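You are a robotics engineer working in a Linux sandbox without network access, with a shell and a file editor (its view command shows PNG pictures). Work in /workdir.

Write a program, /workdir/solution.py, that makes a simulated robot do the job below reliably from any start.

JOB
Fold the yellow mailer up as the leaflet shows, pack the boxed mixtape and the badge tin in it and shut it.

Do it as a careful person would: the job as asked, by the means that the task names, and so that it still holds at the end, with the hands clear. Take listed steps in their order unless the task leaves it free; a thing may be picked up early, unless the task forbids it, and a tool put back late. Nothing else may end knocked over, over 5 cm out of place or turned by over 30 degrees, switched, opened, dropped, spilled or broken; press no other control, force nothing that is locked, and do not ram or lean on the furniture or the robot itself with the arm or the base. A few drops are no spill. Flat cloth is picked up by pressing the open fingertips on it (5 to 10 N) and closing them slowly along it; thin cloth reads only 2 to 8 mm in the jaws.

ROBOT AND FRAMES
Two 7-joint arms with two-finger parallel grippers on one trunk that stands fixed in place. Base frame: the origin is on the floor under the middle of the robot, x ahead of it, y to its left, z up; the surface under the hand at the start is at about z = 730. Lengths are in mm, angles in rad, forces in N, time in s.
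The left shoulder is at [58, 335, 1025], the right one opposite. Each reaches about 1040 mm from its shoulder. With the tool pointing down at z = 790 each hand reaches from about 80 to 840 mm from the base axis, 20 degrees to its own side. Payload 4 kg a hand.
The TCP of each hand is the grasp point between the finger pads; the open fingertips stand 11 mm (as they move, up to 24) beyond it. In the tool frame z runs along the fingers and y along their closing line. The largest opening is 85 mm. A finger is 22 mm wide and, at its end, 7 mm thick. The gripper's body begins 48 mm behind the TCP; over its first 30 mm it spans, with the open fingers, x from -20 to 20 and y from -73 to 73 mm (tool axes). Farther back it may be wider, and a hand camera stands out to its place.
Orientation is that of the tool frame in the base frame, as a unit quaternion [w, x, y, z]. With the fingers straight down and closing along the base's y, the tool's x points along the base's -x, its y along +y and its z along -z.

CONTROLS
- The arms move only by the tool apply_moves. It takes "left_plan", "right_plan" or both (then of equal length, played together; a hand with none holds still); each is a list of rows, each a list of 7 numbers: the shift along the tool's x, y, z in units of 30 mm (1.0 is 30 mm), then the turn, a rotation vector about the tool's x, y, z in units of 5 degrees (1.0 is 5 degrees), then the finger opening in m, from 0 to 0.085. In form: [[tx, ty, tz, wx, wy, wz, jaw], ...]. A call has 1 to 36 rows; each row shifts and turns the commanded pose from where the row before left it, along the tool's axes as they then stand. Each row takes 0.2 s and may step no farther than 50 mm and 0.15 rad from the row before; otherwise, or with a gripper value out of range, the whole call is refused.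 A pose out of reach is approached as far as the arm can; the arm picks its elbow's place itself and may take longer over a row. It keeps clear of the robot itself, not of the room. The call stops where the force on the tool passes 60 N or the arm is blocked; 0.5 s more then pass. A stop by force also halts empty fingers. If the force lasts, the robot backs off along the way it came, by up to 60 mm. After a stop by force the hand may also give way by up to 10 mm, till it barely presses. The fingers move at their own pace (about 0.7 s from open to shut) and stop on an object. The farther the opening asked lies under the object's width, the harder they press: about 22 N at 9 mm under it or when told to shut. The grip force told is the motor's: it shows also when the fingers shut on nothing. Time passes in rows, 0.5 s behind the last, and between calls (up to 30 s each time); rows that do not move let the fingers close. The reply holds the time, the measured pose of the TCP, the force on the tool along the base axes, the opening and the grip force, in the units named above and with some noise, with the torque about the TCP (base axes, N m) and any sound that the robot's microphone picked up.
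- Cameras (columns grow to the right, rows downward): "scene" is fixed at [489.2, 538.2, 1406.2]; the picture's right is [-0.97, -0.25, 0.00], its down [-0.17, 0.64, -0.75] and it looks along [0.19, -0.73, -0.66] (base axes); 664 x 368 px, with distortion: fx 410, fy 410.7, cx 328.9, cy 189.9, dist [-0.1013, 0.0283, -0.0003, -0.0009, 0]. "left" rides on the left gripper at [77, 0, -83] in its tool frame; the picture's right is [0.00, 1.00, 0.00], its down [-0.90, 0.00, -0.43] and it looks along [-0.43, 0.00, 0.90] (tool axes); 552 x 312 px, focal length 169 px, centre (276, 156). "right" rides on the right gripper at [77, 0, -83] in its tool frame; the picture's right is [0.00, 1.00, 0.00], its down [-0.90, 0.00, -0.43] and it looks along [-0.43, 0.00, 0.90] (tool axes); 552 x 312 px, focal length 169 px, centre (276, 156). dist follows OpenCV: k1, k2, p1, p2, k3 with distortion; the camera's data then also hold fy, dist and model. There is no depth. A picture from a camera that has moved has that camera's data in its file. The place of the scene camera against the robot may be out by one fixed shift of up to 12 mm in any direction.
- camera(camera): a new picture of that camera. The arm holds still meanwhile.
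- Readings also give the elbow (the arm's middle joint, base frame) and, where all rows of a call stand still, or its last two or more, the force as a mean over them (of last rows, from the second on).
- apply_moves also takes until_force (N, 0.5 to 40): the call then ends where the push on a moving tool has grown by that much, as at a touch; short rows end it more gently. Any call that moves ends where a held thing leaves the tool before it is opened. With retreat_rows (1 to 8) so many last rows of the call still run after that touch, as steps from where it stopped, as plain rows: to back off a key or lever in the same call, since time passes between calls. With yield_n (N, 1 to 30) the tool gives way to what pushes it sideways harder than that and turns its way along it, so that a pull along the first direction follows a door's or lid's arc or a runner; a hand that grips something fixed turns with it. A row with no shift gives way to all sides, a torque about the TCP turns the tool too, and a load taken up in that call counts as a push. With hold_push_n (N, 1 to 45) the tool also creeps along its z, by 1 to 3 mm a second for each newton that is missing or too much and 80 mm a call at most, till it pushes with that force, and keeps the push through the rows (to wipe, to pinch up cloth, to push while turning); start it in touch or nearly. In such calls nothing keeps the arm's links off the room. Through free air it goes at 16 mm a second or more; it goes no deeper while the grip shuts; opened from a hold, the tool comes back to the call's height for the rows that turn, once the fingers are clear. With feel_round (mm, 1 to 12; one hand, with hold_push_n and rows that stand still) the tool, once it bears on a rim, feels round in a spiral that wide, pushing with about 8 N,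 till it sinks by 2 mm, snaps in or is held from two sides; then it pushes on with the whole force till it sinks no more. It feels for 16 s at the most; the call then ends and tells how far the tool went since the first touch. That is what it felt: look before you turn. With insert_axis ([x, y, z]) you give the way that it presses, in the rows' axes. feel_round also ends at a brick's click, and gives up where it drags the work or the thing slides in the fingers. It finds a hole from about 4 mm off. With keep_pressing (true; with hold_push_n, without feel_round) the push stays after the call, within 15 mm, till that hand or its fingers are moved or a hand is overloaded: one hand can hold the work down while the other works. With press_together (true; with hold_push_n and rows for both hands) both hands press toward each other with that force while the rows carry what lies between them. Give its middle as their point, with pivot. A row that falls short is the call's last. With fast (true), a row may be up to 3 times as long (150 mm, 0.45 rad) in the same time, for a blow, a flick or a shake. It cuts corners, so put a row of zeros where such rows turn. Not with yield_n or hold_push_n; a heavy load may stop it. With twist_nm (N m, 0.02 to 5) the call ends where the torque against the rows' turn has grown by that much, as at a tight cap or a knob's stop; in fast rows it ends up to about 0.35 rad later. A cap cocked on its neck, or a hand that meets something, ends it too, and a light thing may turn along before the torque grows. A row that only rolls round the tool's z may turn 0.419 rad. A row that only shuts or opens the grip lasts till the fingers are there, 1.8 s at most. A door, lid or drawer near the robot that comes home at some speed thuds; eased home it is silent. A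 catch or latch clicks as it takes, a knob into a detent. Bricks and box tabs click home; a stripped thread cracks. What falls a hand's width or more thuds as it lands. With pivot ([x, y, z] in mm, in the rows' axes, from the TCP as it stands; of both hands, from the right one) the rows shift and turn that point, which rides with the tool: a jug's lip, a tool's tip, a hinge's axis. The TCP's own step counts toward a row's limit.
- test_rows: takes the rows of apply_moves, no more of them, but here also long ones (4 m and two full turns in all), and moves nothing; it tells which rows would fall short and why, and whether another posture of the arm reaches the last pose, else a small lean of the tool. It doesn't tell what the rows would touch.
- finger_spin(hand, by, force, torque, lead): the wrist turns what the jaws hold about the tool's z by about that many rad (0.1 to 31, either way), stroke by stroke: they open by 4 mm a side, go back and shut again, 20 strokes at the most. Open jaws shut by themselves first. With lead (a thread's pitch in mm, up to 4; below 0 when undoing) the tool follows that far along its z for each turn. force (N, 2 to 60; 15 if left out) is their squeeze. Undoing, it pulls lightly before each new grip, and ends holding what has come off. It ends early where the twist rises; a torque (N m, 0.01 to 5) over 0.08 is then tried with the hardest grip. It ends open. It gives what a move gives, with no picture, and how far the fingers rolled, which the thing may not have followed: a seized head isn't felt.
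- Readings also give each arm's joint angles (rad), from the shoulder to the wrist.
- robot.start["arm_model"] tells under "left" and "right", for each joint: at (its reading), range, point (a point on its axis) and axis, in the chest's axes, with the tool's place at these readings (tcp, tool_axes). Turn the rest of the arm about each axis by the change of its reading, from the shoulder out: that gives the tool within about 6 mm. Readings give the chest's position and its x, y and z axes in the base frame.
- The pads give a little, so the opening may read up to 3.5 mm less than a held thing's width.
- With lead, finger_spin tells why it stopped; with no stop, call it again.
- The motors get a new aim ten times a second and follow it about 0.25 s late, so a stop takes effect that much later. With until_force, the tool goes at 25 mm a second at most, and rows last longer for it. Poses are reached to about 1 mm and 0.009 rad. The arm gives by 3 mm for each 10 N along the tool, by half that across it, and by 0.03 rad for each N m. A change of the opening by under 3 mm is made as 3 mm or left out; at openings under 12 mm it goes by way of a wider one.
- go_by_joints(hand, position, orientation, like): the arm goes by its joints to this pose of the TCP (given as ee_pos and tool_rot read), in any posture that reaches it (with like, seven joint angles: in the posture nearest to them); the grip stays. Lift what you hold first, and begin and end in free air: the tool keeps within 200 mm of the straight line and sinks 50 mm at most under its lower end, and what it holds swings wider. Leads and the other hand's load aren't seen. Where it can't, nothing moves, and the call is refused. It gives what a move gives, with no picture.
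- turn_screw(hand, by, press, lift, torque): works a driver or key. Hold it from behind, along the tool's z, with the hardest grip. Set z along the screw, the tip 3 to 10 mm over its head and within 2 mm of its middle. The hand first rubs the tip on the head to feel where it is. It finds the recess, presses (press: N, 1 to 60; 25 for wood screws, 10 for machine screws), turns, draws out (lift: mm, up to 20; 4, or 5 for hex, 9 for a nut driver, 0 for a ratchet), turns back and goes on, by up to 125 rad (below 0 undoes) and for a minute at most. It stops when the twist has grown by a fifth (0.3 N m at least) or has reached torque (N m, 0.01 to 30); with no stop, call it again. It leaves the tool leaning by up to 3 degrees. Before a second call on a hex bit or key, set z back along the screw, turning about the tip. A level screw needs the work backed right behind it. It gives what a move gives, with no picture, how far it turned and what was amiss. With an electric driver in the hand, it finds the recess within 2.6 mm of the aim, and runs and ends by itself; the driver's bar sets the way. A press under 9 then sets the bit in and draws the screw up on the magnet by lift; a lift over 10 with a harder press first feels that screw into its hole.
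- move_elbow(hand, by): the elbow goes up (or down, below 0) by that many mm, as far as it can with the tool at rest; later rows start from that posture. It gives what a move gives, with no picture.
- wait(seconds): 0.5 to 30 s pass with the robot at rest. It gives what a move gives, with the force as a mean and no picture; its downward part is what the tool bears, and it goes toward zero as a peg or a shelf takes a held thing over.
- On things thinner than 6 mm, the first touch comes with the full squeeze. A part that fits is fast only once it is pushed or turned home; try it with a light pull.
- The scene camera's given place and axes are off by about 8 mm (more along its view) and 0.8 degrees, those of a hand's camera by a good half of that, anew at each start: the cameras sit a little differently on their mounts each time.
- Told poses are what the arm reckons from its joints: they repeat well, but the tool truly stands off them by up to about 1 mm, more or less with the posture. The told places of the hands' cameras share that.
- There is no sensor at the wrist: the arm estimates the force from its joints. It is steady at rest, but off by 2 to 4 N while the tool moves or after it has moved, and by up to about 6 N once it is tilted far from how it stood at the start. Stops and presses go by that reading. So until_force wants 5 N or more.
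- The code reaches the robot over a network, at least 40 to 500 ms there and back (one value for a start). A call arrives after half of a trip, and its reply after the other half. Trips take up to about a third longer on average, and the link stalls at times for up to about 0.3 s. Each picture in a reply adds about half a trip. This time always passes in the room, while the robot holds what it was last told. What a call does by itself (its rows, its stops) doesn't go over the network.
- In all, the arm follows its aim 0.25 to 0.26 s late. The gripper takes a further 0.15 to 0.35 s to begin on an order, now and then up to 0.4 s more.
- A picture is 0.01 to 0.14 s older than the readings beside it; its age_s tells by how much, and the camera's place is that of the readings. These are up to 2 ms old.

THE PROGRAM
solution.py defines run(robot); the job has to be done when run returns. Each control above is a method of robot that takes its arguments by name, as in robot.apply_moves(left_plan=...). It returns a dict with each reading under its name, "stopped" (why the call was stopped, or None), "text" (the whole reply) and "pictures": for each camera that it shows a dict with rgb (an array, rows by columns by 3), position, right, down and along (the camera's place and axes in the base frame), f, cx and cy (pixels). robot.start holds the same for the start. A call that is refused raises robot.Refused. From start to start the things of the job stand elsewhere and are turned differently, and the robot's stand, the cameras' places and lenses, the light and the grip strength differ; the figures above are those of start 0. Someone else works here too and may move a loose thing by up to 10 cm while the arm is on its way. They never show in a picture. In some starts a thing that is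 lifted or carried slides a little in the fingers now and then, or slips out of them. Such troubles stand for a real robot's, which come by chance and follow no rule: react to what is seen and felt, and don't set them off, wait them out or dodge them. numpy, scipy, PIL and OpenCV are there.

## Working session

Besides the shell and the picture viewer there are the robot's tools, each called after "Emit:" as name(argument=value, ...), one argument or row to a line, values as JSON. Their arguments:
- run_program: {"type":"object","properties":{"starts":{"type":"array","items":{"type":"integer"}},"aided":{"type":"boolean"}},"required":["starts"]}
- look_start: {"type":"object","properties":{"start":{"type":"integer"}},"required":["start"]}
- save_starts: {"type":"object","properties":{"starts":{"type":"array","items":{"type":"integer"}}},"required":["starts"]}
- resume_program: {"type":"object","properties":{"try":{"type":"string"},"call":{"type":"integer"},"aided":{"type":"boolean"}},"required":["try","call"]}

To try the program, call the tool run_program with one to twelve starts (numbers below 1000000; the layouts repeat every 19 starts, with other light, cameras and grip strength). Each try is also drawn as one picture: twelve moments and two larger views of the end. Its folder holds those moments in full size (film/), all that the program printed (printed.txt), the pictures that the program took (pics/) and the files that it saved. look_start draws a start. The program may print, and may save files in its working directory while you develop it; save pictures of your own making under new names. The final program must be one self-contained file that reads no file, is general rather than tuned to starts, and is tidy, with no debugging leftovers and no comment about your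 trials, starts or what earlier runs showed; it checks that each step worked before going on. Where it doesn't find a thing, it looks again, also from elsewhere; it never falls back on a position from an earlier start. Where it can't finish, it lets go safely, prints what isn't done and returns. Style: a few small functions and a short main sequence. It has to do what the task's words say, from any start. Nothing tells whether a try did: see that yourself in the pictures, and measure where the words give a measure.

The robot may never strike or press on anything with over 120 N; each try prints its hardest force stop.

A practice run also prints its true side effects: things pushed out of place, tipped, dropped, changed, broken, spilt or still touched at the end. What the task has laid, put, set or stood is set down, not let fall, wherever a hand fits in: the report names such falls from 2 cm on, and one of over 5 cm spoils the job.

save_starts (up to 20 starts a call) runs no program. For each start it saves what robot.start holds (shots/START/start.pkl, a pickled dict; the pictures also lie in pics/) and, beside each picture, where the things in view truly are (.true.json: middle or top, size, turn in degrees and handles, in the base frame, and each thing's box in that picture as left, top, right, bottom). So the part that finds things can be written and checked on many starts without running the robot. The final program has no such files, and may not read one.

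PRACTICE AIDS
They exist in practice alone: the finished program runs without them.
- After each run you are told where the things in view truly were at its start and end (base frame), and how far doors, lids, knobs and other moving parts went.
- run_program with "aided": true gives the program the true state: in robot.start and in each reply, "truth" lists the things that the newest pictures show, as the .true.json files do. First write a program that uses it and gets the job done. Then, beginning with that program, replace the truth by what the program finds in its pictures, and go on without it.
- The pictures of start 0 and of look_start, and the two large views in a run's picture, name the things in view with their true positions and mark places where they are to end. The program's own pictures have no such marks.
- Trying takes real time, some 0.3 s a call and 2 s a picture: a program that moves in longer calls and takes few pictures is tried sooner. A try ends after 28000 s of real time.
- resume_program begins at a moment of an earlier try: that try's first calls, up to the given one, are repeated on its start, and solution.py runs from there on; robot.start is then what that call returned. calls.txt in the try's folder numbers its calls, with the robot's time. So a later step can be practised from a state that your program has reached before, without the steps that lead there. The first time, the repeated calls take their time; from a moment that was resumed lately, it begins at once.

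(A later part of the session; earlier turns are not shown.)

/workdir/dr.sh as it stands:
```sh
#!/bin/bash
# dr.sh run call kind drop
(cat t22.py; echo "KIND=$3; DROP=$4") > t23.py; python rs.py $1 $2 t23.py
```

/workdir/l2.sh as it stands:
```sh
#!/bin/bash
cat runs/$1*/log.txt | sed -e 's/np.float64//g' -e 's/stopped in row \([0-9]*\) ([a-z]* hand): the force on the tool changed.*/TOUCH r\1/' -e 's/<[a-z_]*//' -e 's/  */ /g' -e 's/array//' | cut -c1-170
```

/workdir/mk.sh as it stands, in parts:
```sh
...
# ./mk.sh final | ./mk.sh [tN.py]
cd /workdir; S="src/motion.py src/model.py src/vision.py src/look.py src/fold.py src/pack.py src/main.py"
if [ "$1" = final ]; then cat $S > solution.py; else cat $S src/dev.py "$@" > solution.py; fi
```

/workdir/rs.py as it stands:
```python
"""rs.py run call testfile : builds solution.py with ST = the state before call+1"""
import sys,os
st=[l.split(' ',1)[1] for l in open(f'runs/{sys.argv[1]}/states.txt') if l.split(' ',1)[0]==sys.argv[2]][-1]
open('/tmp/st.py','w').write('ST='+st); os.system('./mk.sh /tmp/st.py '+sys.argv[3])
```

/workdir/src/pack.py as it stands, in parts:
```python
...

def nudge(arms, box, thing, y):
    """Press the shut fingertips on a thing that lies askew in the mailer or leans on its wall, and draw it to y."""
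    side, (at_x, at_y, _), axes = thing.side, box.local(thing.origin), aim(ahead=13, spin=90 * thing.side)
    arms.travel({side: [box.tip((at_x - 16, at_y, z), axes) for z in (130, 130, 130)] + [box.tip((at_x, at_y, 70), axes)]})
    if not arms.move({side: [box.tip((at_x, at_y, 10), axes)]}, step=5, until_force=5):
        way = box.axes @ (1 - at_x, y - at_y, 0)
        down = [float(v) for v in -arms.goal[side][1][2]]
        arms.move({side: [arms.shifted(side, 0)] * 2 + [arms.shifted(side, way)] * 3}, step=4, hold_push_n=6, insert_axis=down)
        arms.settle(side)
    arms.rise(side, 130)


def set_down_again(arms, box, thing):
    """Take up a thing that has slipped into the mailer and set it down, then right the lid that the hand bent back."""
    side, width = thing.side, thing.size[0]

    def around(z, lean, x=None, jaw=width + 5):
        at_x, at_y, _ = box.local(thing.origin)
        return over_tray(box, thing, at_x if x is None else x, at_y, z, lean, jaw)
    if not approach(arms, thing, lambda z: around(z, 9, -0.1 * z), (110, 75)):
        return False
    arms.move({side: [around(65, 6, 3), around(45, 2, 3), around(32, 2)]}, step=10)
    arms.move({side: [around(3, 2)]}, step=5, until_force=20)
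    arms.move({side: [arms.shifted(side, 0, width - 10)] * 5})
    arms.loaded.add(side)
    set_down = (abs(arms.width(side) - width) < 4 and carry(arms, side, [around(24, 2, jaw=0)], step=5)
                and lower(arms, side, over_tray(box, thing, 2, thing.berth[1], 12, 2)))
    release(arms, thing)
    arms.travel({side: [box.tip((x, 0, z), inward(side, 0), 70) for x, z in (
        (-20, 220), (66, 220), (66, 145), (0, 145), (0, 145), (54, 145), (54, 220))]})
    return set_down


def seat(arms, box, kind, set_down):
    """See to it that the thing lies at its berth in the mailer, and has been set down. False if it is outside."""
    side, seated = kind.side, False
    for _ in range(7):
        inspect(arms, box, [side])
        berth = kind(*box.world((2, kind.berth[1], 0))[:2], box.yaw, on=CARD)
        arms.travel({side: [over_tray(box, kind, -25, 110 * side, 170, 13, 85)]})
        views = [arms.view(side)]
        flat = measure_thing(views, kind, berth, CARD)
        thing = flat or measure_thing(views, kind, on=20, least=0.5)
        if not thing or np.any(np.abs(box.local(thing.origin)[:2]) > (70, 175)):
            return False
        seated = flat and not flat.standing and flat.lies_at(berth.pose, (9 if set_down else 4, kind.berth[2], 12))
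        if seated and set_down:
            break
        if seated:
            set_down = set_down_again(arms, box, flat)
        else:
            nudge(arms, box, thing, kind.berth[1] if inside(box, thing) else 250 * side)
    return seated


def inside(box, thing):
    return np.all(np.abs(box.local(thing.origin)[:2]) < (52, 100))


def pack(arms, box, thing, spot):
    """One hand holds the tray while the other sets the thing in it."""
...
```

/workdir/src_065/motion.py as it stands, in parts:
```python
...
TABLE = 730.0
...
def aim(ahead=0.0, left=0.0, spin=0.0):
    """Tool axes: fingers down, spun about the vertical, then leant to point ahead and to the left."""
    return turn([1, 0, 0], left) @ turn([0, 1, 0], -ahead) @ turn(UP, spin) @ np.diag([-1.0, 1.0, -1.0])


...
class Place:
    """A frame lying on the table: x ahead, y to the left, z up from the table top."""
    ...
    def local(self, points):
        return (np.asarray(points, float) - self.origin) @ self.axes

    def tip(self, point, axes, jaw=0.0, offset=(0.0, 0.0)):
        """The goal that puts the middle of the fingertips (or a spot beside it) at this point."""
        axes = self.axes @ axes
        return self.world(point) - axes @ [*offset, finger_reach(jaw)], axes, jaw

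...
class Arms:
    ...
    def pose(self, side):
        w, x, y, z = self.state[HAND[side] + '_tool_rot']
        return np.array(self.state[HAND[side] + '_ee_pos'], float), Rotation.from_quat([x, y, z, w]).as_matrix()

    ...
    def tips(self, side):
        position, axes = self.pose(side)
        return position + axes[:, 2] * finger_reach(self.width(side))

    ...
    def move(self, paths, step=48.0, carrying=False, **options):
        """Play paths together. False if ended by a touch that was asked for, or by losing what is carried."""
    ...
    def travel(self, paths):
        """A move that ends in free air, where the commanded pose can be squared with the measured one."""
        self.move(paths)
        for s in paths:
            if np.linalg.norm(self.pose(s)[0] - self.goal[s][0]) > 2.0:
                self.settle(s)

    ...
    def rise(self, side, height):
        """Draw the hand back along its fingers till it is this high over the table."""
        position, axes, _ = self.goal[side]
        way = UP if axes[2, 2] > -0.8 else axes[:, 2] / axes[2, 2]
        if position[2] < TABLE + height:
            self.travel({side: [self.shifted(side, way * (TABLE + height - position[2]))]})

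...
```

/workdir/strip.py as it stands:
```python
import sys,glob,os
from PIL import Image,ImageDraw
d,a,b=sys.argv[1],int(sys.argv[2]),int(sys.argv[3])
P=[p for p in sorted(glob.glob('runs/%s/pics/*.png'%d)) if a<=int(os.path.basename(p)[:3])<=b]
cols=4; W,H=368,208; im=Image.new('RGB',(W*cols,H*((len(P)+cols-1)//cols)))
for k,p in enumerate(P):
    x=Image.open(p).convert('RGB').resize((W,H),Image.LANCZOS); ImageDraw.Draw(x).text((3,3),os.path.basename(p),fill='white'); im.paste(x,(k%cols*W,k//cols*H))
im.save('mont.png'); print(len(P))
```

Emit:
resume_program(
  try="runs/065_start220",
  call=133,
  aided=true,
)

```text
start 220: the program ran to its end; ended at 332 s after 52 calls; force stops 0; side effects: none; picture: runs/072_start220/film.png
truly, at the start (base frame, mm): yellow mailer middle [602.0, -96.0, 731.0], turned -81.0 degrees; boxed mixtape middle [692.0, 231.0, 764.0], turned -63.0 degrees; yellow mailer inside top [606.0, -95.0, 733.0], turned -81.0 degrees; badge tin middle [694.0, -392.0, 740.0], turned -82.0 degrees; yellow mailer right front ear middle [546.0, -229.0, 731.0], turned to -0.0 degrees (shut 90.0, open 0.0); yellow mailer right inner wall middle [630.0, -277.0, 731.0], turned to 0.0 degrees (shut 90.0, open 0.0); yellow mailer right wall top middle [626.0, -250.0, 731.0], turned to 0.0 degrees (shut 90.0, open 0.0); yellow mailer left inner wall middle [573.0, 85.0, 731.0], turned to 0.0 degrees (shut 90.0, open 0.0); yellow mailer right outer wall middle [622.0, -222.0, 731.0], turned to 0.0 degrees (shut 90.0, open 0.0); yellow mailer left wall top middle [577.0, 58.0, 731.0], turned to 0.0 degrees (shut 90.0, open 0.0); yellow mailer left outer wall middle [582.0, 31.0, 731.0], turned to 0.0 degrees (shut 90.0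, open 0.0); yellow mailer left front ear middle [508.0, 13.0, 731.0], turned to -0.0 degrees (shut 90.0, open 0.0); yellow mailer left back ear middle [657.0, 37.0, 731.0], turned to 0.0 degrees (shut 90.0, open 0.0); yellow mailer right back ear middle [696.0, -205.0, 731.0], turned to 0.0 degrees (shut 90.0, open 0.0); yellow mailer front wall middle [526.0, -108.0, 731.0], turned to 0.0 degrees (shut 90.0, open 0.0); yellow mailer left lid wing middle [736.0, 36.0, 731.0], turned to 0.0 degrees (shut 90.0, open 0.0)
truly, at the end (base frame, mm): yellow mailer middle [558.0, 1.0, 731.0], turned -90.0 degrees; boxed mixtape middle [562.0, 29.0, 741.0], turned -90.0 degrees; yellow mailer inside top [562.0, 1.0, 733.0], turned -90.0 degrees; badge tin middle [694.0, -392.0, 740.0], turned -82.0 degrees; yellow mailer left wall top middle [559.0, 101.0, 780.0], turned to 91.5 degrees (shut 90.0, open 0.0); yellow mailer right wall top middle [558.0, -99.0, 780.0], turned to 92.8 degrees (shut 90.0, open 0.0); yellow mailer left lid wing middle [613.0, 111.0, 833.0], turned to 0.0 degrees (shut 90.0, open 0.0); yellow mailer right lid wing middle [613.0, -108.0, 833.0], turned to 1.6 degrees (shut 90.0, open 0.0); yellow mailer left outer wall middle [559.0, 105.0, 756.0], turned to 89.4 degrees (shut 90.0, open 0.0); yellow mailer right outer wall middle [558.0, -102.0, 756.0], turned to 89.4 degrees (shut 90.0, open 0.0); yellow mailer left inner wall middle [559.0, 98.0, 756.0], turned to 87.6 degrees (shut 90.0, open 0.0); yellow mailer right inner wall middle [558.0, -95.0, 756.0], turned to 86.3 degrees (shut 90.0, open 0.0); yellow mailer tuck flap middle [616.0, 1.0, 903.0], turned to 0.3 degrees (shut 90.0, open 0.0); yellow mailer front wall middle [506.0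, 1.0, 756.0], turned to 89.4 degrees (shut 90.0, open 0.0); yellow mailer lid middle [613.0, 1.0, 831.0], turned to -1.3 degrees (shut 90.0, open 0.0); yellow mailer back wall middle [611.0, 1.0, 756.0], turned to 89.3 degrees (shut 90.0, open 0.0)
truly, parts that move: yellow mailer right front ear turns from 90 (shut) to 0 (open) degrees: -0 at the start, -0 to -0 on the way, -0 at the end; yellow mailer right inner wall turns from 90 (shut) to 0 (open) degrees: 0 at the start, 0 to 86.4 on the way, 86.3 at the end; yellow mailer right wall top turns from 90 (shut) to 0 (open) degrees: 0 at the start, 0 to 94 on the way, 92.8 at the end; yellow mailer left inner wall turns from 90 (shut) to 0 (open) degrees: 0 at the start, 0 to 87.6 on the way, 87.6 at the end; yellow mailer right outer wall turns from 90 (shut) to 0 (open) degrees: 0 at the start, 0 to 90.5 on the way, 89.4 at the end; yellow mailer left wall top turns from 90 (shut) to 0 (open) degrees: 0 at the start, 0 to 92.3 on the way, 91.5 at the end; yellow mailer left outer wall turns from 90 (shut) to 0 (open) degrees: 0 at the start, 0 to 89.4 on the way, 89.4 at the end; yellow mailer left front ear turns from 90 (shut) to 0 (open) degrees: -0 at the start, -0 to 89.4 on the way, 89.4 at the end
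```

```bash
cd /workdir && ./l2.sh 072 | grep -v "^[0-9]* [0-9]*s \(inspect\|seat\|approach\|release\|find\|hold_wall\)" | sed -e 's/ r z.*\] / /' | cut -c1-140; cat runs/072*/printed.txt; python strip.py 072_start220 0 999
```

```text
1 266s put_in l z82 w85.3 F[0 0 0] 
2 268s put_in l z69 w0.0 F[ 1 -1 0] 
6 BOX inspect [558.2 0.5 -0.3] moved [0.1 0.6 0.2] m0.980 err [ 0. -0.5 -0.3] {'back': 90, 'front': 90, 'LFe': 89, 'Linner': 87, 'Louter': 8
8 THING seat mixtape (([535.9, 178.3, -11.3]), False, '0.99') ('true', [535.0, 181.0, 738.0], -12.0, 180)
OUTSIDE
9 277s leave_wall l z176 w84.8 F[ 1 -1 0] 
14 BOX inspect [557.8 0. -0.2] moved [-0.4 -0.5 0.1] m0.979 err [-0.4 -0.8 -0.2] 
16 THING find mixtape None ('true', [535.0, 181.0, 738.0], -12.0, 180)
18 THING find mixtape (([535.5, 180.7, -12. ]), False, '0.99') ('true', [535.0, 181.0, 738.0], -12.0, 180)
20 THING approach mixtape (([536.2, 179.6, -11.6]), False, '0.98') ('true', [535.0, 181.0, 738.0], -12.0, 180)
22 THING approach mixtape (([536.3, 178. , -11.5]), False, '1.00') ('true', [535.0, 181.0, 738.0], -12.0, 180)
23 292s drag l z34 w0.0 F[-1 1 0] 
24 293s drag l z23 w0.0 F[-1 0 0] TOUCH r5
25 298s drag l z22 w0.0 F[-3 -2 4] 
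26 298s drag l z59 w0.0 F[-1 -2 -2] 
29 THING find mixtape (([670.9, 380.4, -11.1]), False, '0.99') ('true', [670.0, 382.0, 738.0], -11.0, 180)
31 THING approach mixtape (([671.9, 379.9, -11.1]), False, '1.00') ('true', [670.0, 382.0, 738.0], -11.0, 180)
33 THING approach mixtape (([669.6, 379.6, -11.3]), False, '1.00') ('true', [670.0, 382.0, 738.0], -11.0, 180)
34 308s close_on l z12 w85.3 F[1 0 0] 
35 310s close_on l z7 w68.9 F[ 2 -1 0] 
36 311s close_on l z22 w68.9 F[ 2 1 -4] 
37 315s put_in l z58 w68.9 F[0 1 0] 
38 317s lower l z20 w68.9 F[-3 0 3] 
39 318s put_in l z20 w68.9 F[-3 0 3] 
43 BOX inspect [557.9 0.5 -0.4] moved [ 0.1 0.5 -0.2] m0.999 err [-0.3 -0.5 -0.4] 
45 THING seat mixtape (([561.8, 28. , 0.3]), False, '1.00') ('true', [562.0, 29.0, 741.0], 0.0, 180)
46 328s leave_wall l z174 w85.3 F[ 1 0 -1] 
49 BOX inspect [557.8 0.8 -0.3] moved [-0.1 0.2 0.1] m1.000 err [-0.6 -0.2 -0.1] 
51 BOX inspect [558.2 0.5 -0.4] moved [ 0.4 -0.3 -0.1] m1.000 err [-0.2 -0.5 -0.2] 
52 TP end ('thing', ([ 3.5, 28. , 11. ]), 0, 180) [558.4 1. -0.2] {'back': 89, 'front': 89, 'Lwing': 0, 'lid': -1, 'Rwing': 2, 'tuck flap': 
16
```

```bash
cd /workdir && cat > l3.sh <<'EOF'
#!/bin/bash
./l2.sh $1 | grep -v "^[0-9]* [0-9]*s \(inspect\|seat\|approach\|release\|find\|hold_wall\|leave_wall\)" | grep -v "THING approach" | sed -e "s/ ${2:-r} z[^]]*\] / /" -e 's/moved.*err/err/' | cut -c1-130; cat runs/$1*/printed.txt
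EOF
chmod +x l3.sh; ./dr.sh 065_start220 133 Mixtape 88
```

```text
(no output)
```

Emit:
resume_program(
  try="runs/065_start220",
  call=133,
  aided=true,
)

```text
start 220: the program ran to its end; ended at 379 s after 73 calls; force stops 0; side effects: tape mailer right roll is still touched; boxed mixtape was let fall 4 cm into its place; picture: runs/073_start220/film.png
truly, at the start (base frame, mm): yellow mailer middle [602.0, -96.0, 731.0], turned -81.0 degrees; boxed mixtape middle [692.0, 231.0, 764.0], turned -63.0 degrees; yellow mailer inside top [606.0, -95.0, 733.0], turned -81.0 degrees; badge tin middle [694.0, -392.0, 740.0], turned -82.0 degrees; yellow mailer right front ear middle [546.0, -229.0, 731.0], turned to -0.0 degrees (shut 90.0, open 0.0); yellow mailer right inner wall middle [630.0, -277.0, 731.0], turned to 0.0 degrees (shut 90.0, open 0.0); yellow mailer right wall top middle [626.0, -250.0, 731.0], turned to 0.0 degrees (shut 90.0, open 0.0); yellow mailer left inner wall middle [573.0, 85.0, 731.0], turned to 0.0 degrees (shut 90.0, open 0.0); yellow mailer right outer wall middle [622.0, -222.0, 731.0], turned to 0.0 degrees (shut 90.0, open 0.0); yellow mailer left wall top middle [577.0, 58.0, 731.0], turned to 0.0 degrees (shut 90.0, open 0.0); yellow mailer left outer wall middle [582.0, 31.0, 731.0], turned to 0.0 degrees (shut 90.0, open 0.0); yellow mailer left front ear middle [508.0, 13.0, 731.0], turned to -0.0 degrees (shut 90.0, open 0.0); yellow mailer left back ear middle [657.0, 37.0, 731.0], turned to 0.0 degrees (shut 90.0, open 0.0); yellow mailer right back ear middle [696.0, -205.0, 731.0], turned to 0.0 degrees (shut 90.0, open 0.0); yellow mailer front wall middle [526.0, -108.0, 731.0],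 turned to 0.0 degrees (shut 90.0, open 0.0); yellow mailer left lid wing middle [736.0, 36.0, 731.0], turned to 0.0 degrees (shut 90.0, open 0.0)
truly, at the end (base frame, mm): yellow mailer middle [558.0, 1.0, 731.0], turned -90.0 degrees; boxed mixtape middle [543.0, 58.0, 768.0], turned -90.0 degrees; yellow mailer inside top [562.0, 1.0, 733.0], turned -90.0 degrees; badge tin middle [694.0, -392.0, 740.0], turned -82.0 degrees; yellow mailer right wall top middle [558.0, -98.0, 780.0], turned to 93.7 degrees (shut 90.0, open 0.0); yellow mailer right outer wall middle [558.0, -102.0, 756.0], turned to 90.5 degrees (shut 90.0, open 0.0); yellow mailer right inner wall middle [558.0, -95.0, 756.0], turned to 85.9 degrees (shut 90.0, open 0.0); yellow mailer right lid wing middle [611.0, -108.0, 833.0], turned to 1.6 degrees (shut 90.0, open 0.0); yellow mailer front wall middle [506.0, 1.0, 756.0], turned to 89.6 degrees (shut 90.0, open 0.0); yellow mailer lid middle [611.0, 1.0, 831.0], turned to 0.4 degrees (shut 90.0, open 0.0); yellow mailer back wall middle [611.0, 1.0, 756.0], turned to 89.6 degrees (shut 90.0, open 0.0); yellow mailer tuck flap middle [611.0, 1.0, 903.0], turned to 0.3 degrees (shut 90.0, open 0.0); yellow mailer left inner wall middle [558.0, 97.0, 756.0], turned to 87.0 degrees (shut 90.0, open 0.0); yellow mailer left wall top middle [558.0, 101.0, 780.0], turned to 92.2 degrees (shut 90.0, open 0.0); yellow mailer left outer wall middle [558.0, 105.0, 756.0], turned to 89.4 degrees (shut 90.0, open 0.0); yellow mailer left lid wing middle [611.0, 111.0, 833.0], turned to -0.0 degrees (shut 90.0, open 0.0)
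truly, parts that move: yellow mailer right front ear turns from 90 (shut) to 0 (open) degrees: -0 at the start, -0 to -0 on the way, -0 at the end; yellow mailer right inner wall turns from 90 (shut) to 0 (open) degrees: 0 at the start, 0 to 86.4 on the way, 85.9 at the end; yellow mailer right wall top turns from 90 (shut) to 0 (open) degrees: 0 at the start, 0 to 93.7 on the way, 93.7 at the end; yellow mailer left inner wall turns from 90 (shut) to 0 (open) degrees: 0 at the start, 0 to 87 on the way, 87 at the end; yellow mailer right outer wall turns from 90 (shut) to 0 (open) degrees: 0 at the start, 0 to 90.5 on the way, 90.5 at the end; yellow mailer left wall top turns from 90 (shut) to 0 (open) degrees: 0 at the start, 0 to 92.3 on the way, 92.2 at the end; yellow mailer left outer wall turns from 90 (shut) to 0 (open) degrees: 0 at the start, 0 to 89.4 on the way, 89.4 at the end; yellow mailer left front ear turns from 90 (shut) to 0 (open) degrees: -0 at the start, -0 to 89.4 on the way, 89.4 at the end
TROUBLE could not pack the mixtape
```

```bash
cd /workdir && ./l3.sh 073; python strip.py 073_start220 0 999
```

```text
1 266s put_in l z82 w85.3 F[0 1 1] 
2 268s put_in l z69 w0.0 F[1 0 0] 
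6 BOX inspect [558.1 0.4 -0.6] err [-0.1 -0.6 -0.6] {'back': 90, 'front': 90, 'LFe': 89, 'Linner': 87, 'Louter': 89, 'Lwall top': 
8 THING seat mixtape (([547.3, 63.1, -0.5]), False, '0.90') ('true', [545.0, 59.0, 768.0], 0.0, 149)
9 280s nudge l z70 w0.0 F[-2 1 -1] 
10 281s nudge l z56 w0.0 F[0 1 1] TOUCH r5
11 285s nudge l z35 w0.0 F[-2 1 7] 
12 286s nudge l z102 w0.0 F[ 0 0 -3] 
14 BOX inspect [557.7 0.1 -0.4] err [-0.7 -0.9 -0.2] 
16 THING seat mixtape (([549.1, 60.1, -0.5]), False, '0.90') ('true', [546.0, 57.0, 768.0], 0.0, 150)
17 292s nudge l z70 w0.0 F[0 1 0] 
18 293s nudge l z55 w0.0 F[-1 -1 0] TOUCH r5
19 296s nudge l z35 w0.0 F[0 0 3] 
20 298s nudge l z104 w0.0 F[ 0 0 -2] 
22 BOX inspect [558. 0.1 -0.5] err [-0.2 -0.9 -0.5] 
24 THING seat mixtape (([548.7, 61.4, -0.6]), False, '0.90') ('true', [546.0, 58.0, 768.0], 0.0, 149)
25 305s nudge l z70 w0.0 F[ 0 1 -2] 
26 306s nudge l z57 w0.0 F[ 1 -1 0] TOUCH r4
27 309s nudge l z36 w0.0 F[ 0 -1 4] 
28 311s nudge l z103 w0.0 F[ 1 0 -1] 
30 BOX inspect [558.2 0.4 -0.2] err [ 0. -0.6 -0.2] 
32 THING seat mixtape (([548. , 61.8, -0.4]), False, '0.90') ('true', [545.0, 58.0, 768.0], 0.0, 149)
33 318s nudge l z71 w0.0 F[ 0 0 -2] 
34 319s nudge l z56 w0.0 F[ 1 0 -1] TOUCH r5
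35 323s nudge l z36 w0.0 F[-1 2 6] 
36 324s nudge l z103 w0.0 F[ 0 -2 -2] 
38 BOX inspect [557.8 0.8 -0.6] err [-0.6 -0.2 -0.4] 
40 THING seat mixtape (([547.3, 61.9, -0.4]), False, '0.90') ('true', [545.0, 58.0, 768.0], 0.0, 149)
41 330s nudge l z70 w0.0 F[1 1 1] 
42 332s nudge l z56 w0.0 F[ 2 0 -1] TOUCH r5
43 335s nudge l z35 w0.0 F[0 0 4] 
44 337s nudge l z103 w0.0 F[ 1 -2 -2] 
46 BOX inspect [558.3 0.6 -0.4] err [-0.1 -0.4 -0.2] 
48 THING seat mixtape (([545.9, 61.5, -0.1]), False, '0.90') ('true', [544.0, 58.0, 768.0], 0.0, 149)
49 344s nudge l z71 w0.0 F[ 0 -1 -2] 
50 346s nudge l z56 w0.0 F[-1 -1 0] TOUCH r5
51 349s nudge l z36 w0.0 F[-2 1 4] 
52 350s nudge l z103 w0.0 F[ 1 0 -1] 
54 BOX inspect [557.7 0.8 -0.6] err [-0.7 -0.2 -0.4] 
56 THING seat mixtape (([546.2, 61.6, -0.2]), False, '0.90') ('true', [544.0, 58.0, 768.0], 0.0, 149)
57 358s nudge l z70 w0.0 F[ 0 -1 0] 
58 359s nudge l z56 w0.0 F[1 1 0] TOUCH r5
59 362s nudge l z36 w0.0 F[0 0 4] 
60 364s nudge l z103 w0.0 F[ 1 -1 -2] 
OUTSIDE
66 BOX inspect [557.9 0.5 -0.3] err [-0.3 -0.5 -0.3] 
68 THING find mixtape None ('true', [543.0, 58.0, 768.0], 0.0, 149)
70 THING find mixtape (([549.2, 28.1, 88.7]), False, '0.98') ('true', [543.0, 58.0, 768.0], 0.0, 150)
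72 BOX inspect [558. 0.8 -0.4] err [-0.2 -0.2 -0.4] 
73 TP end ('thing', ([-15.2, 57. , 38. ]), 0, 150) [558.2 1. 0. ] {'back': 90, 'front': 90, 'lid': 0, 'Rwing': 2, 'tuck flap': 0}
TROUBLE could not pack the mixtape
19
```

View /workdir/mont.png

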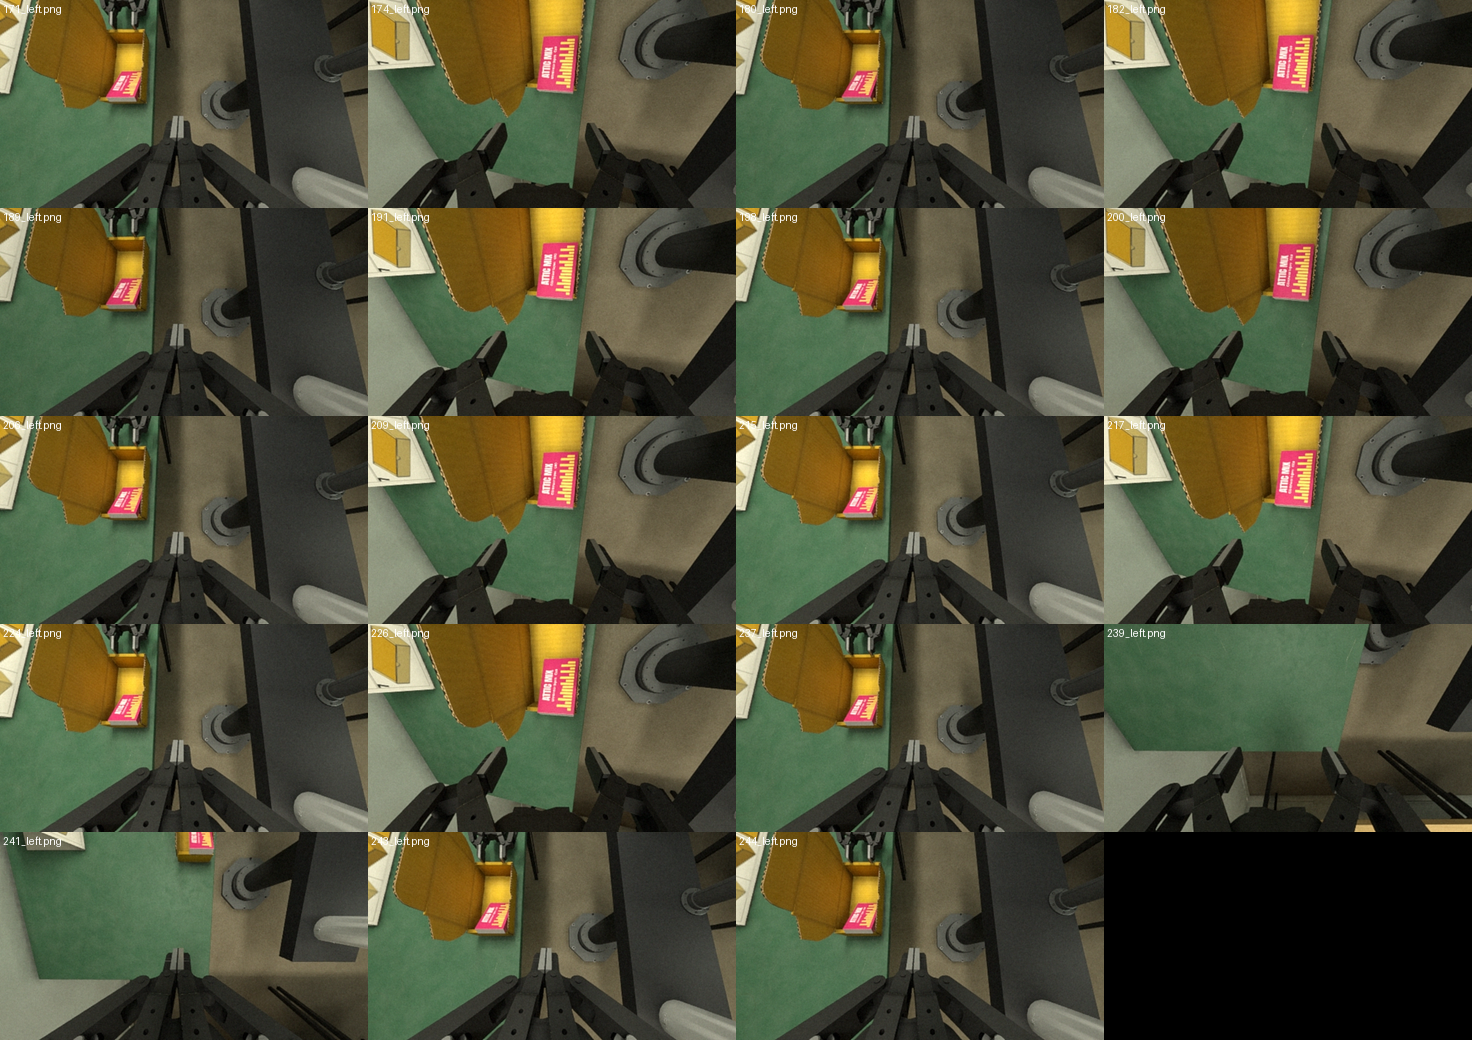

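```bash
cd /workdir && python - <<'EOF'
s=open('src/pack.py').read()
i=s.index('def nudge('); j=s.index('def set_down_again(')
s=s[:i]+'''def nudge(arms, box, thing):
    """Feel for a thing that has slipped. If it leans on the side wall push it off, else draw it to its berth."""
    side, (x, y, _), way = thing.side, box.local(thing.origin), 1 if inside(box, thing) else -1

    def through(*points):
        return {side: [box.tip(point, aim(ahead=13, spin=90 * side)) for point in points]}
    arms.travel(through(*[(x - 16, y, 130)] * 3, (x - 4, y, 80)))
    if not arms.move(through((x, y, 10)), step=5, until_force=5):
        z = arms.tips(side)[2] - TABLE
        if z > 30:
            arms.move(through((-10, y, 100), *[(-10, side * (100 + way * out), high) for out, high in (
                (65, 100), (65, 58), (-35, 58))]), step=12)
        elif way > 0:
            arms.move(through((x, y, z - 3), (1, thing.berth[1], z - 3)), step=8)
    arms.rise(side, 130)


'''+s[j:]
s=s.replace("nudge(arms, box, thing, kind.berth[1] if inside(box, thing) else 250 * side)","nudge(arms, box, thing)")
s=s.replace("if not thing or np.any(np.abs(box.local(thing.origin)[:2]) > (70, 175)):","if not thing or np.any(np.abs(box.local(thing.origin)[:2]) > (70, 158)):")
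open('src/pack.py','w').write(s)
EOF
./dr.sh 065_start220 133 Mixtape 88
```

```text
(no output)
```

Emit:
resume_program(
  try="runs/065_start220",
  call=133,
  aided=true,
)

```text
start 220: the program ran to its end; ended at 377 s after 73 calls; force stops 0; side effects: tape mailer right roll is still touched; boxed mixtape was let fall 4 cm into its place; picture: runs/074_start220/film.png
truly, at the start (base frame, mm): yellow mailer middle [602.0, -96.0, 731.0], turned -81.0 degrees; boxed mixtape middle [692.0, 231.0, 764.0], turned -63.0 degrees; yellow mailer inside top [606.0, -95.0, 733.0], turned -81.0 degrees; badge tin middle [694.0, -392.0, 740.0], turned -82.0 degrees; yellow mailer right front ear middle [546.0, -229.0, 731.0], turned to -0.0 degrees (shut 90.0, open 0.0); yellow mailer right inner wall middle [630.0, -277.0, 731.0], turned to 0.0 degrees (shut 90.0, open 0.0); yellow mailer right wall top middle [626.0, -250.0, 731.0], turned to 0.0 degrees (shut 90.0, open 0.0); yellow mailer left inner wall middle [573.0, 85.0, 731.0], turned to 0.0 degrees (shut 90.0, open 0.0); yellow mailer right outer wall middle [622.0, -222.0, 731.0], turned to 0.0 degrees (shut 90.0, open 0.0); yellow mailer left wall top middle [577.0, 58.0, 731.0], turned to 0.0 degrees (shut 90.0, open 0.0); yellow mailer left outer wall middle [582.0, 31.0, 731.0], turned to 0.0 degrees (shut 90.0, open 0.0); yellow mailer left front ear middle [508.0, 13.0, 731.0], turned to -0.0 degrees (shut 90.0, open 0.0); yellow mailer left back ear middle [657.0, 37.0, 731.0], turned to 0.0 degrees (shut 90.0, open 0.0); yellow mailer right back ear middle [696.0, -205.0, 731.0], turned to 0.0 degrees (shut 90.0, open 0.0); yellow mailer front wall middle [526.0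, -108.0, 731.0], turned to 0.0 degrees (shut 90.0, open 0.0); yellow mailer left lid wing middle [736.0, 36.0, 731.0], turned to 0.0 degrees (shut 90.0, open 0.0)
truly, at the end (base frame, mm): yellow mailer middle [558.0, 1.0, 731.0], turned -90.0 degrees; boxed mixtape middle [561.0, 29.0, 741.0], turned -78.0 degrees; yellow mailer inside top [562.0, 1.0, 733.0], turned -90.0 degrees; badge tin middle [694.0, -392.0, 740.0], turned -82.0 degrees; yellow mailer right wall top middle [558.0, -98.0, 780.0], turned to 93.2 degrees (shut 90.0, open 0.0); yellow mailer right outer wall middle [558.0, -102.0, 756.0], turned to 90.5 degrees (shut 90.0, open 0.0); yellow mailer right inner wall middle [558.0, -95.0, 756.0], turned to 85.9 degrees (shut 90.0, open 0.0); yellow mailer right lid wing middle [611.0, -108.0, 833.0], turned to 1.6 degrees (shut 90.0, open 0.0); yellow mailer lid middle [611.0, 1.0, 831.0], turned to 0.4 degrees (shut 90.0, open 0.0); yellow mailer front wall middle [506.0, 1.0, 756.0], turned to 89.6 degrees (shut 90.0, open 0.0); yellow mailer back wall middle [611.0, 1.0, 756.0], turned to 89.6 degrees (shut 90.0, open 0.0); yellow mailer tuck flap middle [611.0, 1.0, 903.0], turned to 0.3 degrees (shut 90.0, open 0.0); yellow mailer left inner wall middle [558.0, 97.0, 756.0], turned to 87.0 degrees (shut 90.0, open 0.0); yellow mailer left wall top middle [558.0, 101.0, 780.0], turned to 92.1 degrees (shut 90.0, open 0.0); yellow mailer left outer wall middle [558.0, 105.0, 756.0], turned to 89.4 degrees (shut 90.0, open 0.0); yellow mailer left lid wing middle [611.0, 111.0, 833.0], turned to -0.0 degrees (shut 90.0, open 0.0)
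truly, parts that move: yellow mailer right front ear turns from 90 (shut) to 0 (open) degrees: -0 at the start, -0 to -0 on the way, -0 at the end; yellow mailer right inner wall turns from 90 (shut) to 0 (open) degrees: 0 at the start, 0 to 86.4 on the way, 85.9 at the end; yellow mailer right wall top turns from 90 (shut) to 0 (open) degrees: 0 at the start, 0 to 93.2 on the way, 93.2 at the end; yellow mailer left inner wall turns from 90 (shut) to 0 (open) degrees: 0 at the start, 0 to 87 on the way, 87 at the end; yellow mailer right outer wall turns from 90 (shut) to 0 (open) degrees: 0 at the start, 0 to 90.5 on the way, 90.5 at the end; yellow mailer left wall top turns from 90 (shut) to 0 (open) degrees: 0 at the start, 0 to 92.3 on the way, 92.1 at the end; yellow mailer left outer wall turns from 90 (shut) to 0 (open) degrees: 0 at the start, 0 to 89.4 on the way, 89.4 at the end; yellow mailer left front ear turns from 90 (shut) to 0 (open) degrees: -0 at the start, -0 to 89.4 on the way, 89.4 at the end
TROUBLE could not pack the mixtape
```

```bash
cd /workdir && ./l3.sh 074
```

```text
1 266s put_in l z83 w85.3 F[1 0 0] 
2 268s put_in l z69 w0.0 F[1 0 1] 
6 BOX inspect [557.9 0.3 -0.6] err [-0.3 -0.7 -0.6] {'back': 90, 'front': 90, 'LFe': 89, 'Linner': 87, 'Louter': 89, 'Lwall top': 
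8 THING seat mixtape (([545.8, 59. , -0.1]), False, '0.90') ('true', [544.0, 56.0, 768.0], 0.0, 150)
9 278s nudge l z80 w0.0 F[ 0 -1 0] 
10 280s nudge l z54 w0.0 F[-1 -1 -1] TOUCH r8
11 287s nudge l z58 w0.0 F[ 1 1 -2] 
12 288s nudge l z107 w0.0 F[ 0 -1 -2] 
14 BOX inspect [558.1 -0.1 -0.5] err [-0.3 -1.1 -0.3] 
16 THING seat mixtape (([542.8, 37.3, -1.1]), False, '0.99') ('true', [542.0, 40.0, 741.0], 0.0, 180)
17 294s nudge l z79 w0.0 F[0 1 0] 
18 298s nudge l z20 w0.0 F[0 0 0] TOUCH r15
19 299s nudge l z20 w0.0 F[-4 3 4] 
20 300s nudge l z105 w0.0 F[ 2 -1 -1] 
22 BOX inspect [558. -0.3 -0.3] err [-0.2 -1.3 -0.3] 
24 THING seat mixtape (([559.7, 31.4, 13.5]), False, '1.00') ('true', [560.0, 32.0, 741.0], 13.0, 180)
25 308s nudge l z80 w0.0 F[0 0 0] 
26 312s nudge l z20 w0.0 F[1 0 0] TOUCH r15
27 313s nudge l z20 w0.0 F[1 3 4] 
28 314s nudge l z106 w0.0 F[ 1 0 -3] 
30 BOX inspect [557.9 0.1 -0.3] err [-0.3 -0.9 -0.3] 
32 THING seat mixtape (([560. , 28.3, 13.3]), False, '1.00') ('true', [560.0, 29.0, 741.0], 13.0, 180)
33 320s nudge l z80 w0.0 F[0 0 0] 
34 324s nudge l z20 w0.0 F[ 1 0 -1] TOUCH r15
35 325s nudge l z20 w0.0 F[0 2 4] 
36 326s nudge l z106 w0.0 F[ 1 -2 -2] 
38 BOX inspect [558.2 0.7 -0.4] err [-0.2 -0.3 -0.2] 
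40 THING seat mixtape (([562. , 27.5, 12.1]), False, '1.00') ('true', [562.0, 28.0, 741.0], 12.0, 180)
41 334s nudge l z80 w0.0 F[ 0 0 -2] 
42 337s nudge l z20 w0.0 F[ 0 -2 -1] TOUCH r15
43 338s nudge l z20 w0.0 F[ 0 -1 3] 
44 339s nudge l z106 w0.0 F[ 0 0 -2] 
46 BOX inspect [558.1 0.3 -0.3] err [-0.3 -0.7 -0.1] 
48 THING seat mixtape (([562. , 27.1, 12.1]), False, '1.00') ('true', [562.0, 28.0, 741.0], 12.0, 180)
49 345s nudge l z79 w0.0 F[-1 0 -1] 
50 349s nudge l z20 w0.0 F[ 0 0 -2] TOUCH r15
51 350s nudge l z20 w0.0 F[ 2 -2 2] 
52 351s nudge l z106 w0.0 F[ 2 -1 -1] 
54 BOX inspect [558.4 0.4 -0.4] err [-0. -0.6 -0.2] 
56 THING seat mixtape (([560.2, 26.1, 11.7]), False, '1.00') ('true', [560.0, 29.0, 741.0], 12.0, 180)
57 357s nudge l z80 w0.0 F[ 1 -2 0] 
58 361s nudge l z20 w0.0 F[1 0 2] TOUCH r15
59 362s nudge l z20 w0.0 F[0 0 5] 
60 363s nudge l z106 w0.0 F[ 2 0 -1] 
OUTSIDE
66 BOX inspect [557.4 -0.2 -0.2] err [-0.8 -1.2 -0.2] 
68 THING find mixtape None ('true', [561.0, 29.0, 741.0], 12.0, 180)
70 THING find mixtape (([547.9, 50.3, -18.9]), False, '0.97') ('true', [561.0, 29.0, 741.0], 12.0, 180)
72 BOX inspect [558.6 0.4 -0.2] err [ 0.4 -0.6 -0.2] 
73 TP end ('thing', ([ 2.8, 28. , 11. ]), 12, 180) [558.2 1. 0. ] {'back': 90, 'front': 90, 'lid': 0, 'Rwing': 2, 'tuck flap': 0}
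TROUBLE could not pack the mixtape
```

```bash
cd /workdir && python - <<'EOF'
s=open('src/pack.py').read()
i=s.index('def nudge('); j=s.index('def set_down_again(')
s=s[:i]+'''def nudge(arms, box, thing, berth):
    """Feel for a thing that has slipped. If it leans on the side wall push it off, else draw it to its berth."""
    side, way, axes = thing.side, 1 if inside(box, thing) else -1, aim(ahead=12)
    here = Place(*thing.pose[:2], np.clip(thing.yaw, box.yaw - 20, box.yaw + 20))

    def on(place, z):
        return place.tip((4, 0, z), axes, 0.4 * thing.size[1])
    arms.travel({side: [on(here, 150), on(here, 85)]})
    if not arms.move({side: [on(here, 10)]}, step=5, until_force=5):
        z = arms.tips(side)[2] - TABLE
        if z > 30:
            arms.move({side: [on(here, 100)] + [box.tip((-5, side * (100 + way * out), high), axes)
                                                for out, high in ((65, 100), (65, 60), (-35, 60))]}, step=12)
        elif way > 0:
            arms.move({side: [on(here, z - 3), on(berth, z - 3)]}, step=5)
    arms.rise(side, 130)


'''+s[j:]
s=s.replace("nudge(arms, box, thing)","nudge(arms, box, thing, berth)")
s=s.replace("kind.berth[2], 12))","kind.berth[2], 6))")
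open('src/pack.py','w').write(s)
EOF
./dr.sh 065_start220 133 Mixtape 88
```

```text
(no output)
```

Emit:
resume_program(
  try="runs/065_start220",
  call=133,
  aided=true,
)

```text
start 220: the program ran to its end; ended at 336 s after 44 calls; force stops 0; side effects: none; picture: runs/075_start220/film.png
truly, at the start (base frame, mm): yellow mailer middle [602.0, -96.0, 731.0], turned -81.0 degrees; boxed mixtape middle [692.0, 231.0, 764.0], turned -63.0 degrees; yellow mailer inside top [606.0, -95.0, 733.0], turned -81.0 degrees; badge tin middle [694.0, -392.0, 740.0], turned -82.0 degrees; yellow mailer right front ear middle [546.0, -229.0, 731.0], turned to -0.0 degrees (shut 90.0, open 0.0); yellow mailer right inner wall middle [630.0, -277.0, 731.0], turned to 0.0 degrees (shut 90.0, open 0.0); yellow mailer right wall top middle [626.0, -250.0, 731.0], turned to 0.0 degrees (shut 90.0, open 0.0); yellow mailer left inner wall middle [573.0, 85.0, 731.0], turned to 0.0 degrees (shut 90.0, open 0.0); yellow mailer right outer wall middle [622.0, -222.0, 731.0], turned to 0.0 degrees (shut 90.0, open 0.0); yellow mailer left wall top middle [577.0, 58.0, 731.0], turned to 0.0 degrees (shut 90.0, open 0.0); yellow mailer left outer wall middle [582.0, 31.0, 731.0], turned to 0.0 degrees (shut 90.0, open 0.0); yellow mailer left front ear middle [508.0, 13.0, 731.0], turned to -0.0 degrees (shut 90.0, open 0.0); yellow mailer left back ear middle [657.0, 37.0, 731.0], turned to 0.0 degrees (shut 90.0, open 0.0); yellow mailer right back ear middle [696.0, -205.0, 731.0], turned to 0.0 degrees (shut 90.0, open 0.0); yellow mailer front wall middle [526.0, -108.0, 731.0], turned to 0.0 degrees (shut 90.0, open 0.0); yellow mailer left lid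 wing middle [736.0, 36.0, 731.0], turned to 0.0 degrees (shut 90.0, open 0.0)
truly, at the end (base frame, mm): yellow mailer middle [559.0, 1.0, 731.0], turned -91.0 degrees; boxed mixtape middle [558.0, 30.0, 741.0], turned -89.0 degrees; yellow mailer inside top [563.0, 1.0, 733.0], turned -91.0 degrees; badge tin middle [694.0, -392.0, 740.0], turned -82.0 degrees; yellow mailer right lid wing middle [608.0, -109.0, 833.0], turned to 1.6 degrees (shut 90.0, open 0.0); yellow mailer right wall top middle [558.0, -99.0, 780.0], turned to 93.1 degrees (shut 90.0, open 0.0); yellow mailer right outer wall middle [558.0, -103.0, 756.0], turned to 89.4 degrees (shut 90.0, open 0.0); yellow mailer right inner wall middle [558.0, -96.0, 756.0], turned to 86.0 degrees (shut 90.0, open 0.0); yellow mailer lid middle [609.0, 0.0, 831.0], turned to 1.3 degrees (shut 90.0, open 0.0); yellow mailer front wall middle [506.0, 1.0, 756.0], turned to 89.4 degrees (shut 90.0, open 0.0); yellow mailer tuck flap middle [607.0, 0.0, 903.0], turned to 1.1 degrees (shut 90.0, open 0.0); yellow mailer back wall middle [611.0, 0.0, 756.0], turned to 90.6 degrees (shut 90.0, open 0.0); yellow mailer left wall top middle [560.0, 101.0, 780.0], turned to 91.5 degrees (shut 90.0, open 0.0); yellow mailer left lid wing middle [610.0, 110.0, 833.0], turned to 0.0 degrees (shut 90.0, open 0.0); yellow mailer left outer wall middle [560.0, 104.0, 756.0], turned to 89.4 degrees (shut 90.0, open 0.0); yellow mailer left inner wall middle [560.0, 97.0, 756.0], turned to 87.7 degrees (shut 90.0, open 0.0)
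truly, parts that move: yellow mailer right front ear turns from 90 (shut) to 0 (open) degrees: -0 at the start, -0 to -0 on the way, -0 at the end; yellow mailer right inner wall turns from 90 (shut) to 0 (open) degrees: 0 at the start, 0 to 86.4 on the way, 86 at the end; yellow mailer right wall top turns from 90 (shut) to 0 (open) degrees: 0 at the start, 0 to 93.1 on the way, 93.1 at the end; yellow mailer left inner wall turns from 90 (shut) to 0 (open) degrees: 0 at the start, 0 to 87.7 on the way, 87.7 at the end; yellow mailer right outer wall turns from 90 (shut) to 0 (open) degrees: 0 at the start, 0 to 90.5 on the way, 89.4 at the end; yellow mailer left wall top turns from 90 (shut) to 0 (open) degrees: 0 at the start, 0 to 92.3 on the way, 91.5 at the end; yellow mailer left outer wall turns from 90 (shut) to 0 (open) degrees: 0 at the start, 0 to 89.4 on the way, 89.4 at the end; yellow mailer left front ear turns from 90 (shut) to 0 (open) degrees: -0 at the start, -0 to 89.4 on the way, 89.4 at the end
```

```bash
cd /workdir && ./l3.sh 075
```

```text
1 266s put_in l z82 w85.3 F[0 1 1] 
2 268s put_in l z69 w0.0 F[1 0 0] 
6 BOX inspect [558.2 0.3 -0.6] err [ 0. -0.7 -0.6] {'back': 90, 'front': 90, 'LFe': 89, 'Linner': 87, 'Louter': 89, 'Lwall top': 9
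8 THING seat mixtape (([547.2, 63.1, -0.4]), False, '0.90') ('true', [545.0, 59.0, 768.0], 0.0, 149)
9 280s nudge l z86 w44.0 F[-1 -1 0] 
10 282s nudge l z68 w44.0 F[1 0 0] TOUCH r6
11 288s nudge l z60 w0.0 F[-1 0 -2] 
12 289s nudge l z107 w0.0 F[ 1 -1 -2] 
14 BOX inspect [558.1 0.1 -0.4] err [-0.3 -0.9 -0.2] 
16 THING seat mixtape (([543.9, 37.1, -1.1]), False, '0.99') ('true', [543.0, 40.0, 741.0], 0.0, 180)
17 297s nudge l z85 w44.0 F[ 0 -1 -1] 
18 301s nudge l z21 w44.0 F[1 0 0] TOUCH r14
19 302s nudge l z21 w44.3 F[-2 1 4] 
20 303s nudge l z108 w44.0 F[ 0 -1 -1] 
22 BOX inspect [558.1 0.1 -0.2] err [-0.1 -0.9 -0.2] 
24 THING seat mixtape (([559.8, 28.7, 0.7]), False, '1.00') ('true', [560.0, 29.0, 741.0], 1.0, 180)
29 313s set_down_again l z35 w74.0 F[-3 1 6] 
30 315s set_down_again l z15 w74.8 F[-8 2 17] 
31 317s set_down_again l z14 w69.7 F[-6 1 16] 
32 319s set_down_again l z21 w69.7 F[-3 0 -3] 
33 320s lower l z16 w69.7 F[-4 2 -1] TOUCH r3
36 328s set_down_again l z220 w70.5 F[ 1 -1 0] 
38 BOX inspect [559.3 0.2 -0.7] err [ 0.1 -0.6 -0.2] 
40 THING seat mixtape (([558.9, 28.2, -0.4]), False, '0.99') ('true', [558.0, 31.0, 741.0], 1.0, 180)
43 BOX inspect [558.7 -0.5 -0.6] err [-0.5 -1.1 -0. ] 
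44 TP end ('thing', ([-1.5, 29.4, 11. ]), 2, 180) [559.2 0.6 -0.6] {'back': 91, 'front': 89, 'Lwing': 0, 'lid': 1, 'Rwing': 2, 'tu
```

```bash
cd /workdir && ./dr.sh 065_start220 133 Mixtape 150
```

```text
(no output)
```

Emit:
resume_program(
  try="runs/065_start220",
  call=133,
  aided=true,
)

```text
start 220: the program ran to its end; ended at 334 s after 52 calls; force stops 0; side effects: none; picture: runs/076_start220/film.png
truly, at the start (base frame, mm): yellow mailer middle [602.0, -96.0, 731.0], turned -81.0 degrees; boxed mixtape middle [692.0, 231.0, 764.0], turned -63.0 degrees; yellow mailer inside top [606.0, -95.0, 733.0], turned -81.0 degrees; badge tin middle [694.0, -392.0, 740.0], turned -82.0 degrees; yellow mailer right front ear middle [546.0, -229.0, 731.0], turned to -0.0 degrees (shut 90.0, open 0.0); yellow mailer right inner wall middle [630.0, -277.0, 731.0], turned to 0.0 degrees (shut 90.0, open 0.0); yellow mailer right wall top middle [626.0, -250.0, 731.0], turned to 0.0 degrees (shut 90.0, open 0.0); yellow mailer left inner wall middle [573.0, 85.0, 731.0], turned to 0.0 degrees (shut 90.0, open 0.0); yellow mailer right outer wall middle [622.0, -222.0, 731.0], turned to 0.0 degrees (shut 90.0, open 0.0); yellow mailer left wall top middle [577.0, 58.0, 731.0], turned to 0.0 degrees (shut 90.0, open 0.0); yellow mailer left outer wall middle [582.0, 31.0, 731.0], turned to 0.0 degrees (shut 90.0, open 0.0); yellow mailer left front ear middle [508.0, 13.0, 731.0], turned to -0.0 degrees (shut 90.0, open 0.0); yellow mailer left back ear middle [657.0, 37.0, 731.0], turned to 0.0 degrees (shut 90.0, open 0.0); yellow mailer right back ear middle [696.0, -205.0, 731.0], turned to 0.0 degrees (shut 90.0, open 0.0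); yellow mailer front wall middle [526.0, -108.0, 731.0], turned to 0.0 degrees (shut 90.0, open 0.0); yellow mailer left lid wing middle [736.0, 36.0, 731.0], turned to 0.0 degrees (shut 90.0, open 0.0)
truly, at the end (base frame, mm): yellow mailer middle [558.0, 3.0, 731.0], turned -90.0 degrees; boxed mixtape middle [562.0, 30.0, 741.0], turned -90.0 degrees; yellow mailer inside top [562.0, 3.0, 733.0], turned -90.0 degrees; badge tin middle [694.0, -392.0, 740.0], turned -82.0 degrees; yellow mailer left wall top middle [558.0, 103.0, 780.0], turned to 91.5 degrees (shut 90.0, open 0.0); yellow mailer right wall top middle [559.0, -98.0, 780.0], turned to 92.8 degrees (shut 90.0, open 0.0); yellow mailer left lid wing middle [613.0, 112.0, 833.0], turned to 0.0 degrees (shut 90.0, open 0.0); yellow mailer right lid wing middle [613.0, -107.0, 833.0], turned to 1.6 degrees (shut 90.0, open 0.0); yellow mailer left outer wall middle [558.0, 106.0, 756.0], turned to 89.4 degrees (shut 90.0, open 0.0); yellow mailer right outer wall middle [559.0, -101.0, 756.0], turned to 89.4 degrees (shut 90.0, open 0.0); yellow mailer left inner wall middle [558.0, 99.0, 756.0], turned to 87.6 degrees (shut 90.0, open 0.0); yellow mailer right inner wall middle [559.0, -94.0, 756.0], turned to 86.4 degrees (shut 90.0, open 0.0); yellow mailer tuck flap middle [616.0, 2.0, 903.0], turned to 0.3 degrees (shut 90.0, open 0.0); yellow mailer front wall middle [506.0, 3.0, 756.0], turned to 89.4 degrees (shut 90.0, open 0.0); yellow mailer lid middle [613.0, 3.0, 831.0], turned to -1.4 degrees (shut 90.0, open 0.0); yellow mailer back wall middle [611.0, 3.0, 756.0], turned to 89.2 degrees (shut 90.0, open 0.0)
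truly, parts that move: yellow mailer right front ear turns from 90 (shut) to 0 (open) degrees: -0 at the start, -0 to -0 on the way, -0 at the end; yellow mailer right inner wall turns from 90 (shut) to 0 (open) degrees: 0 at the start, 0 to 86.4 on the way, 86.4 at the end; yellow mailer right wall top turns from 90 (shut) to 0 (open) degrees: 0 at the start, 0 to 92.9 on the way, 92.8 at the end; yellow mailer left inner wall turns from 90 (shut) to 0 (open) degrees: 0 at the start, 0 to 87.6 on the way, 87.6 at the end; yellow mailer right outer wall turns from 90 (shut) to 0 (open) degrees: 0 at the start, 0 to 90.5 on the way, 89.4 at the end; yellow mailer left wall top turns from 90 (shut) to 0 (open) degrees: 0 at the start, 0 to 92.3 on the way, 91.5 at the end; yellow mailer left outer wall turns from 90 (shut) to 0 (open) degrees: 0 at the start, 0 to 89.4 on the way, 89.4 at the end; yellow mailer left front ear turns from 90 (shut) to 0 (open) degrees: -0 at the start, -0 to 89.4 on the way, 89.4 at the end
```

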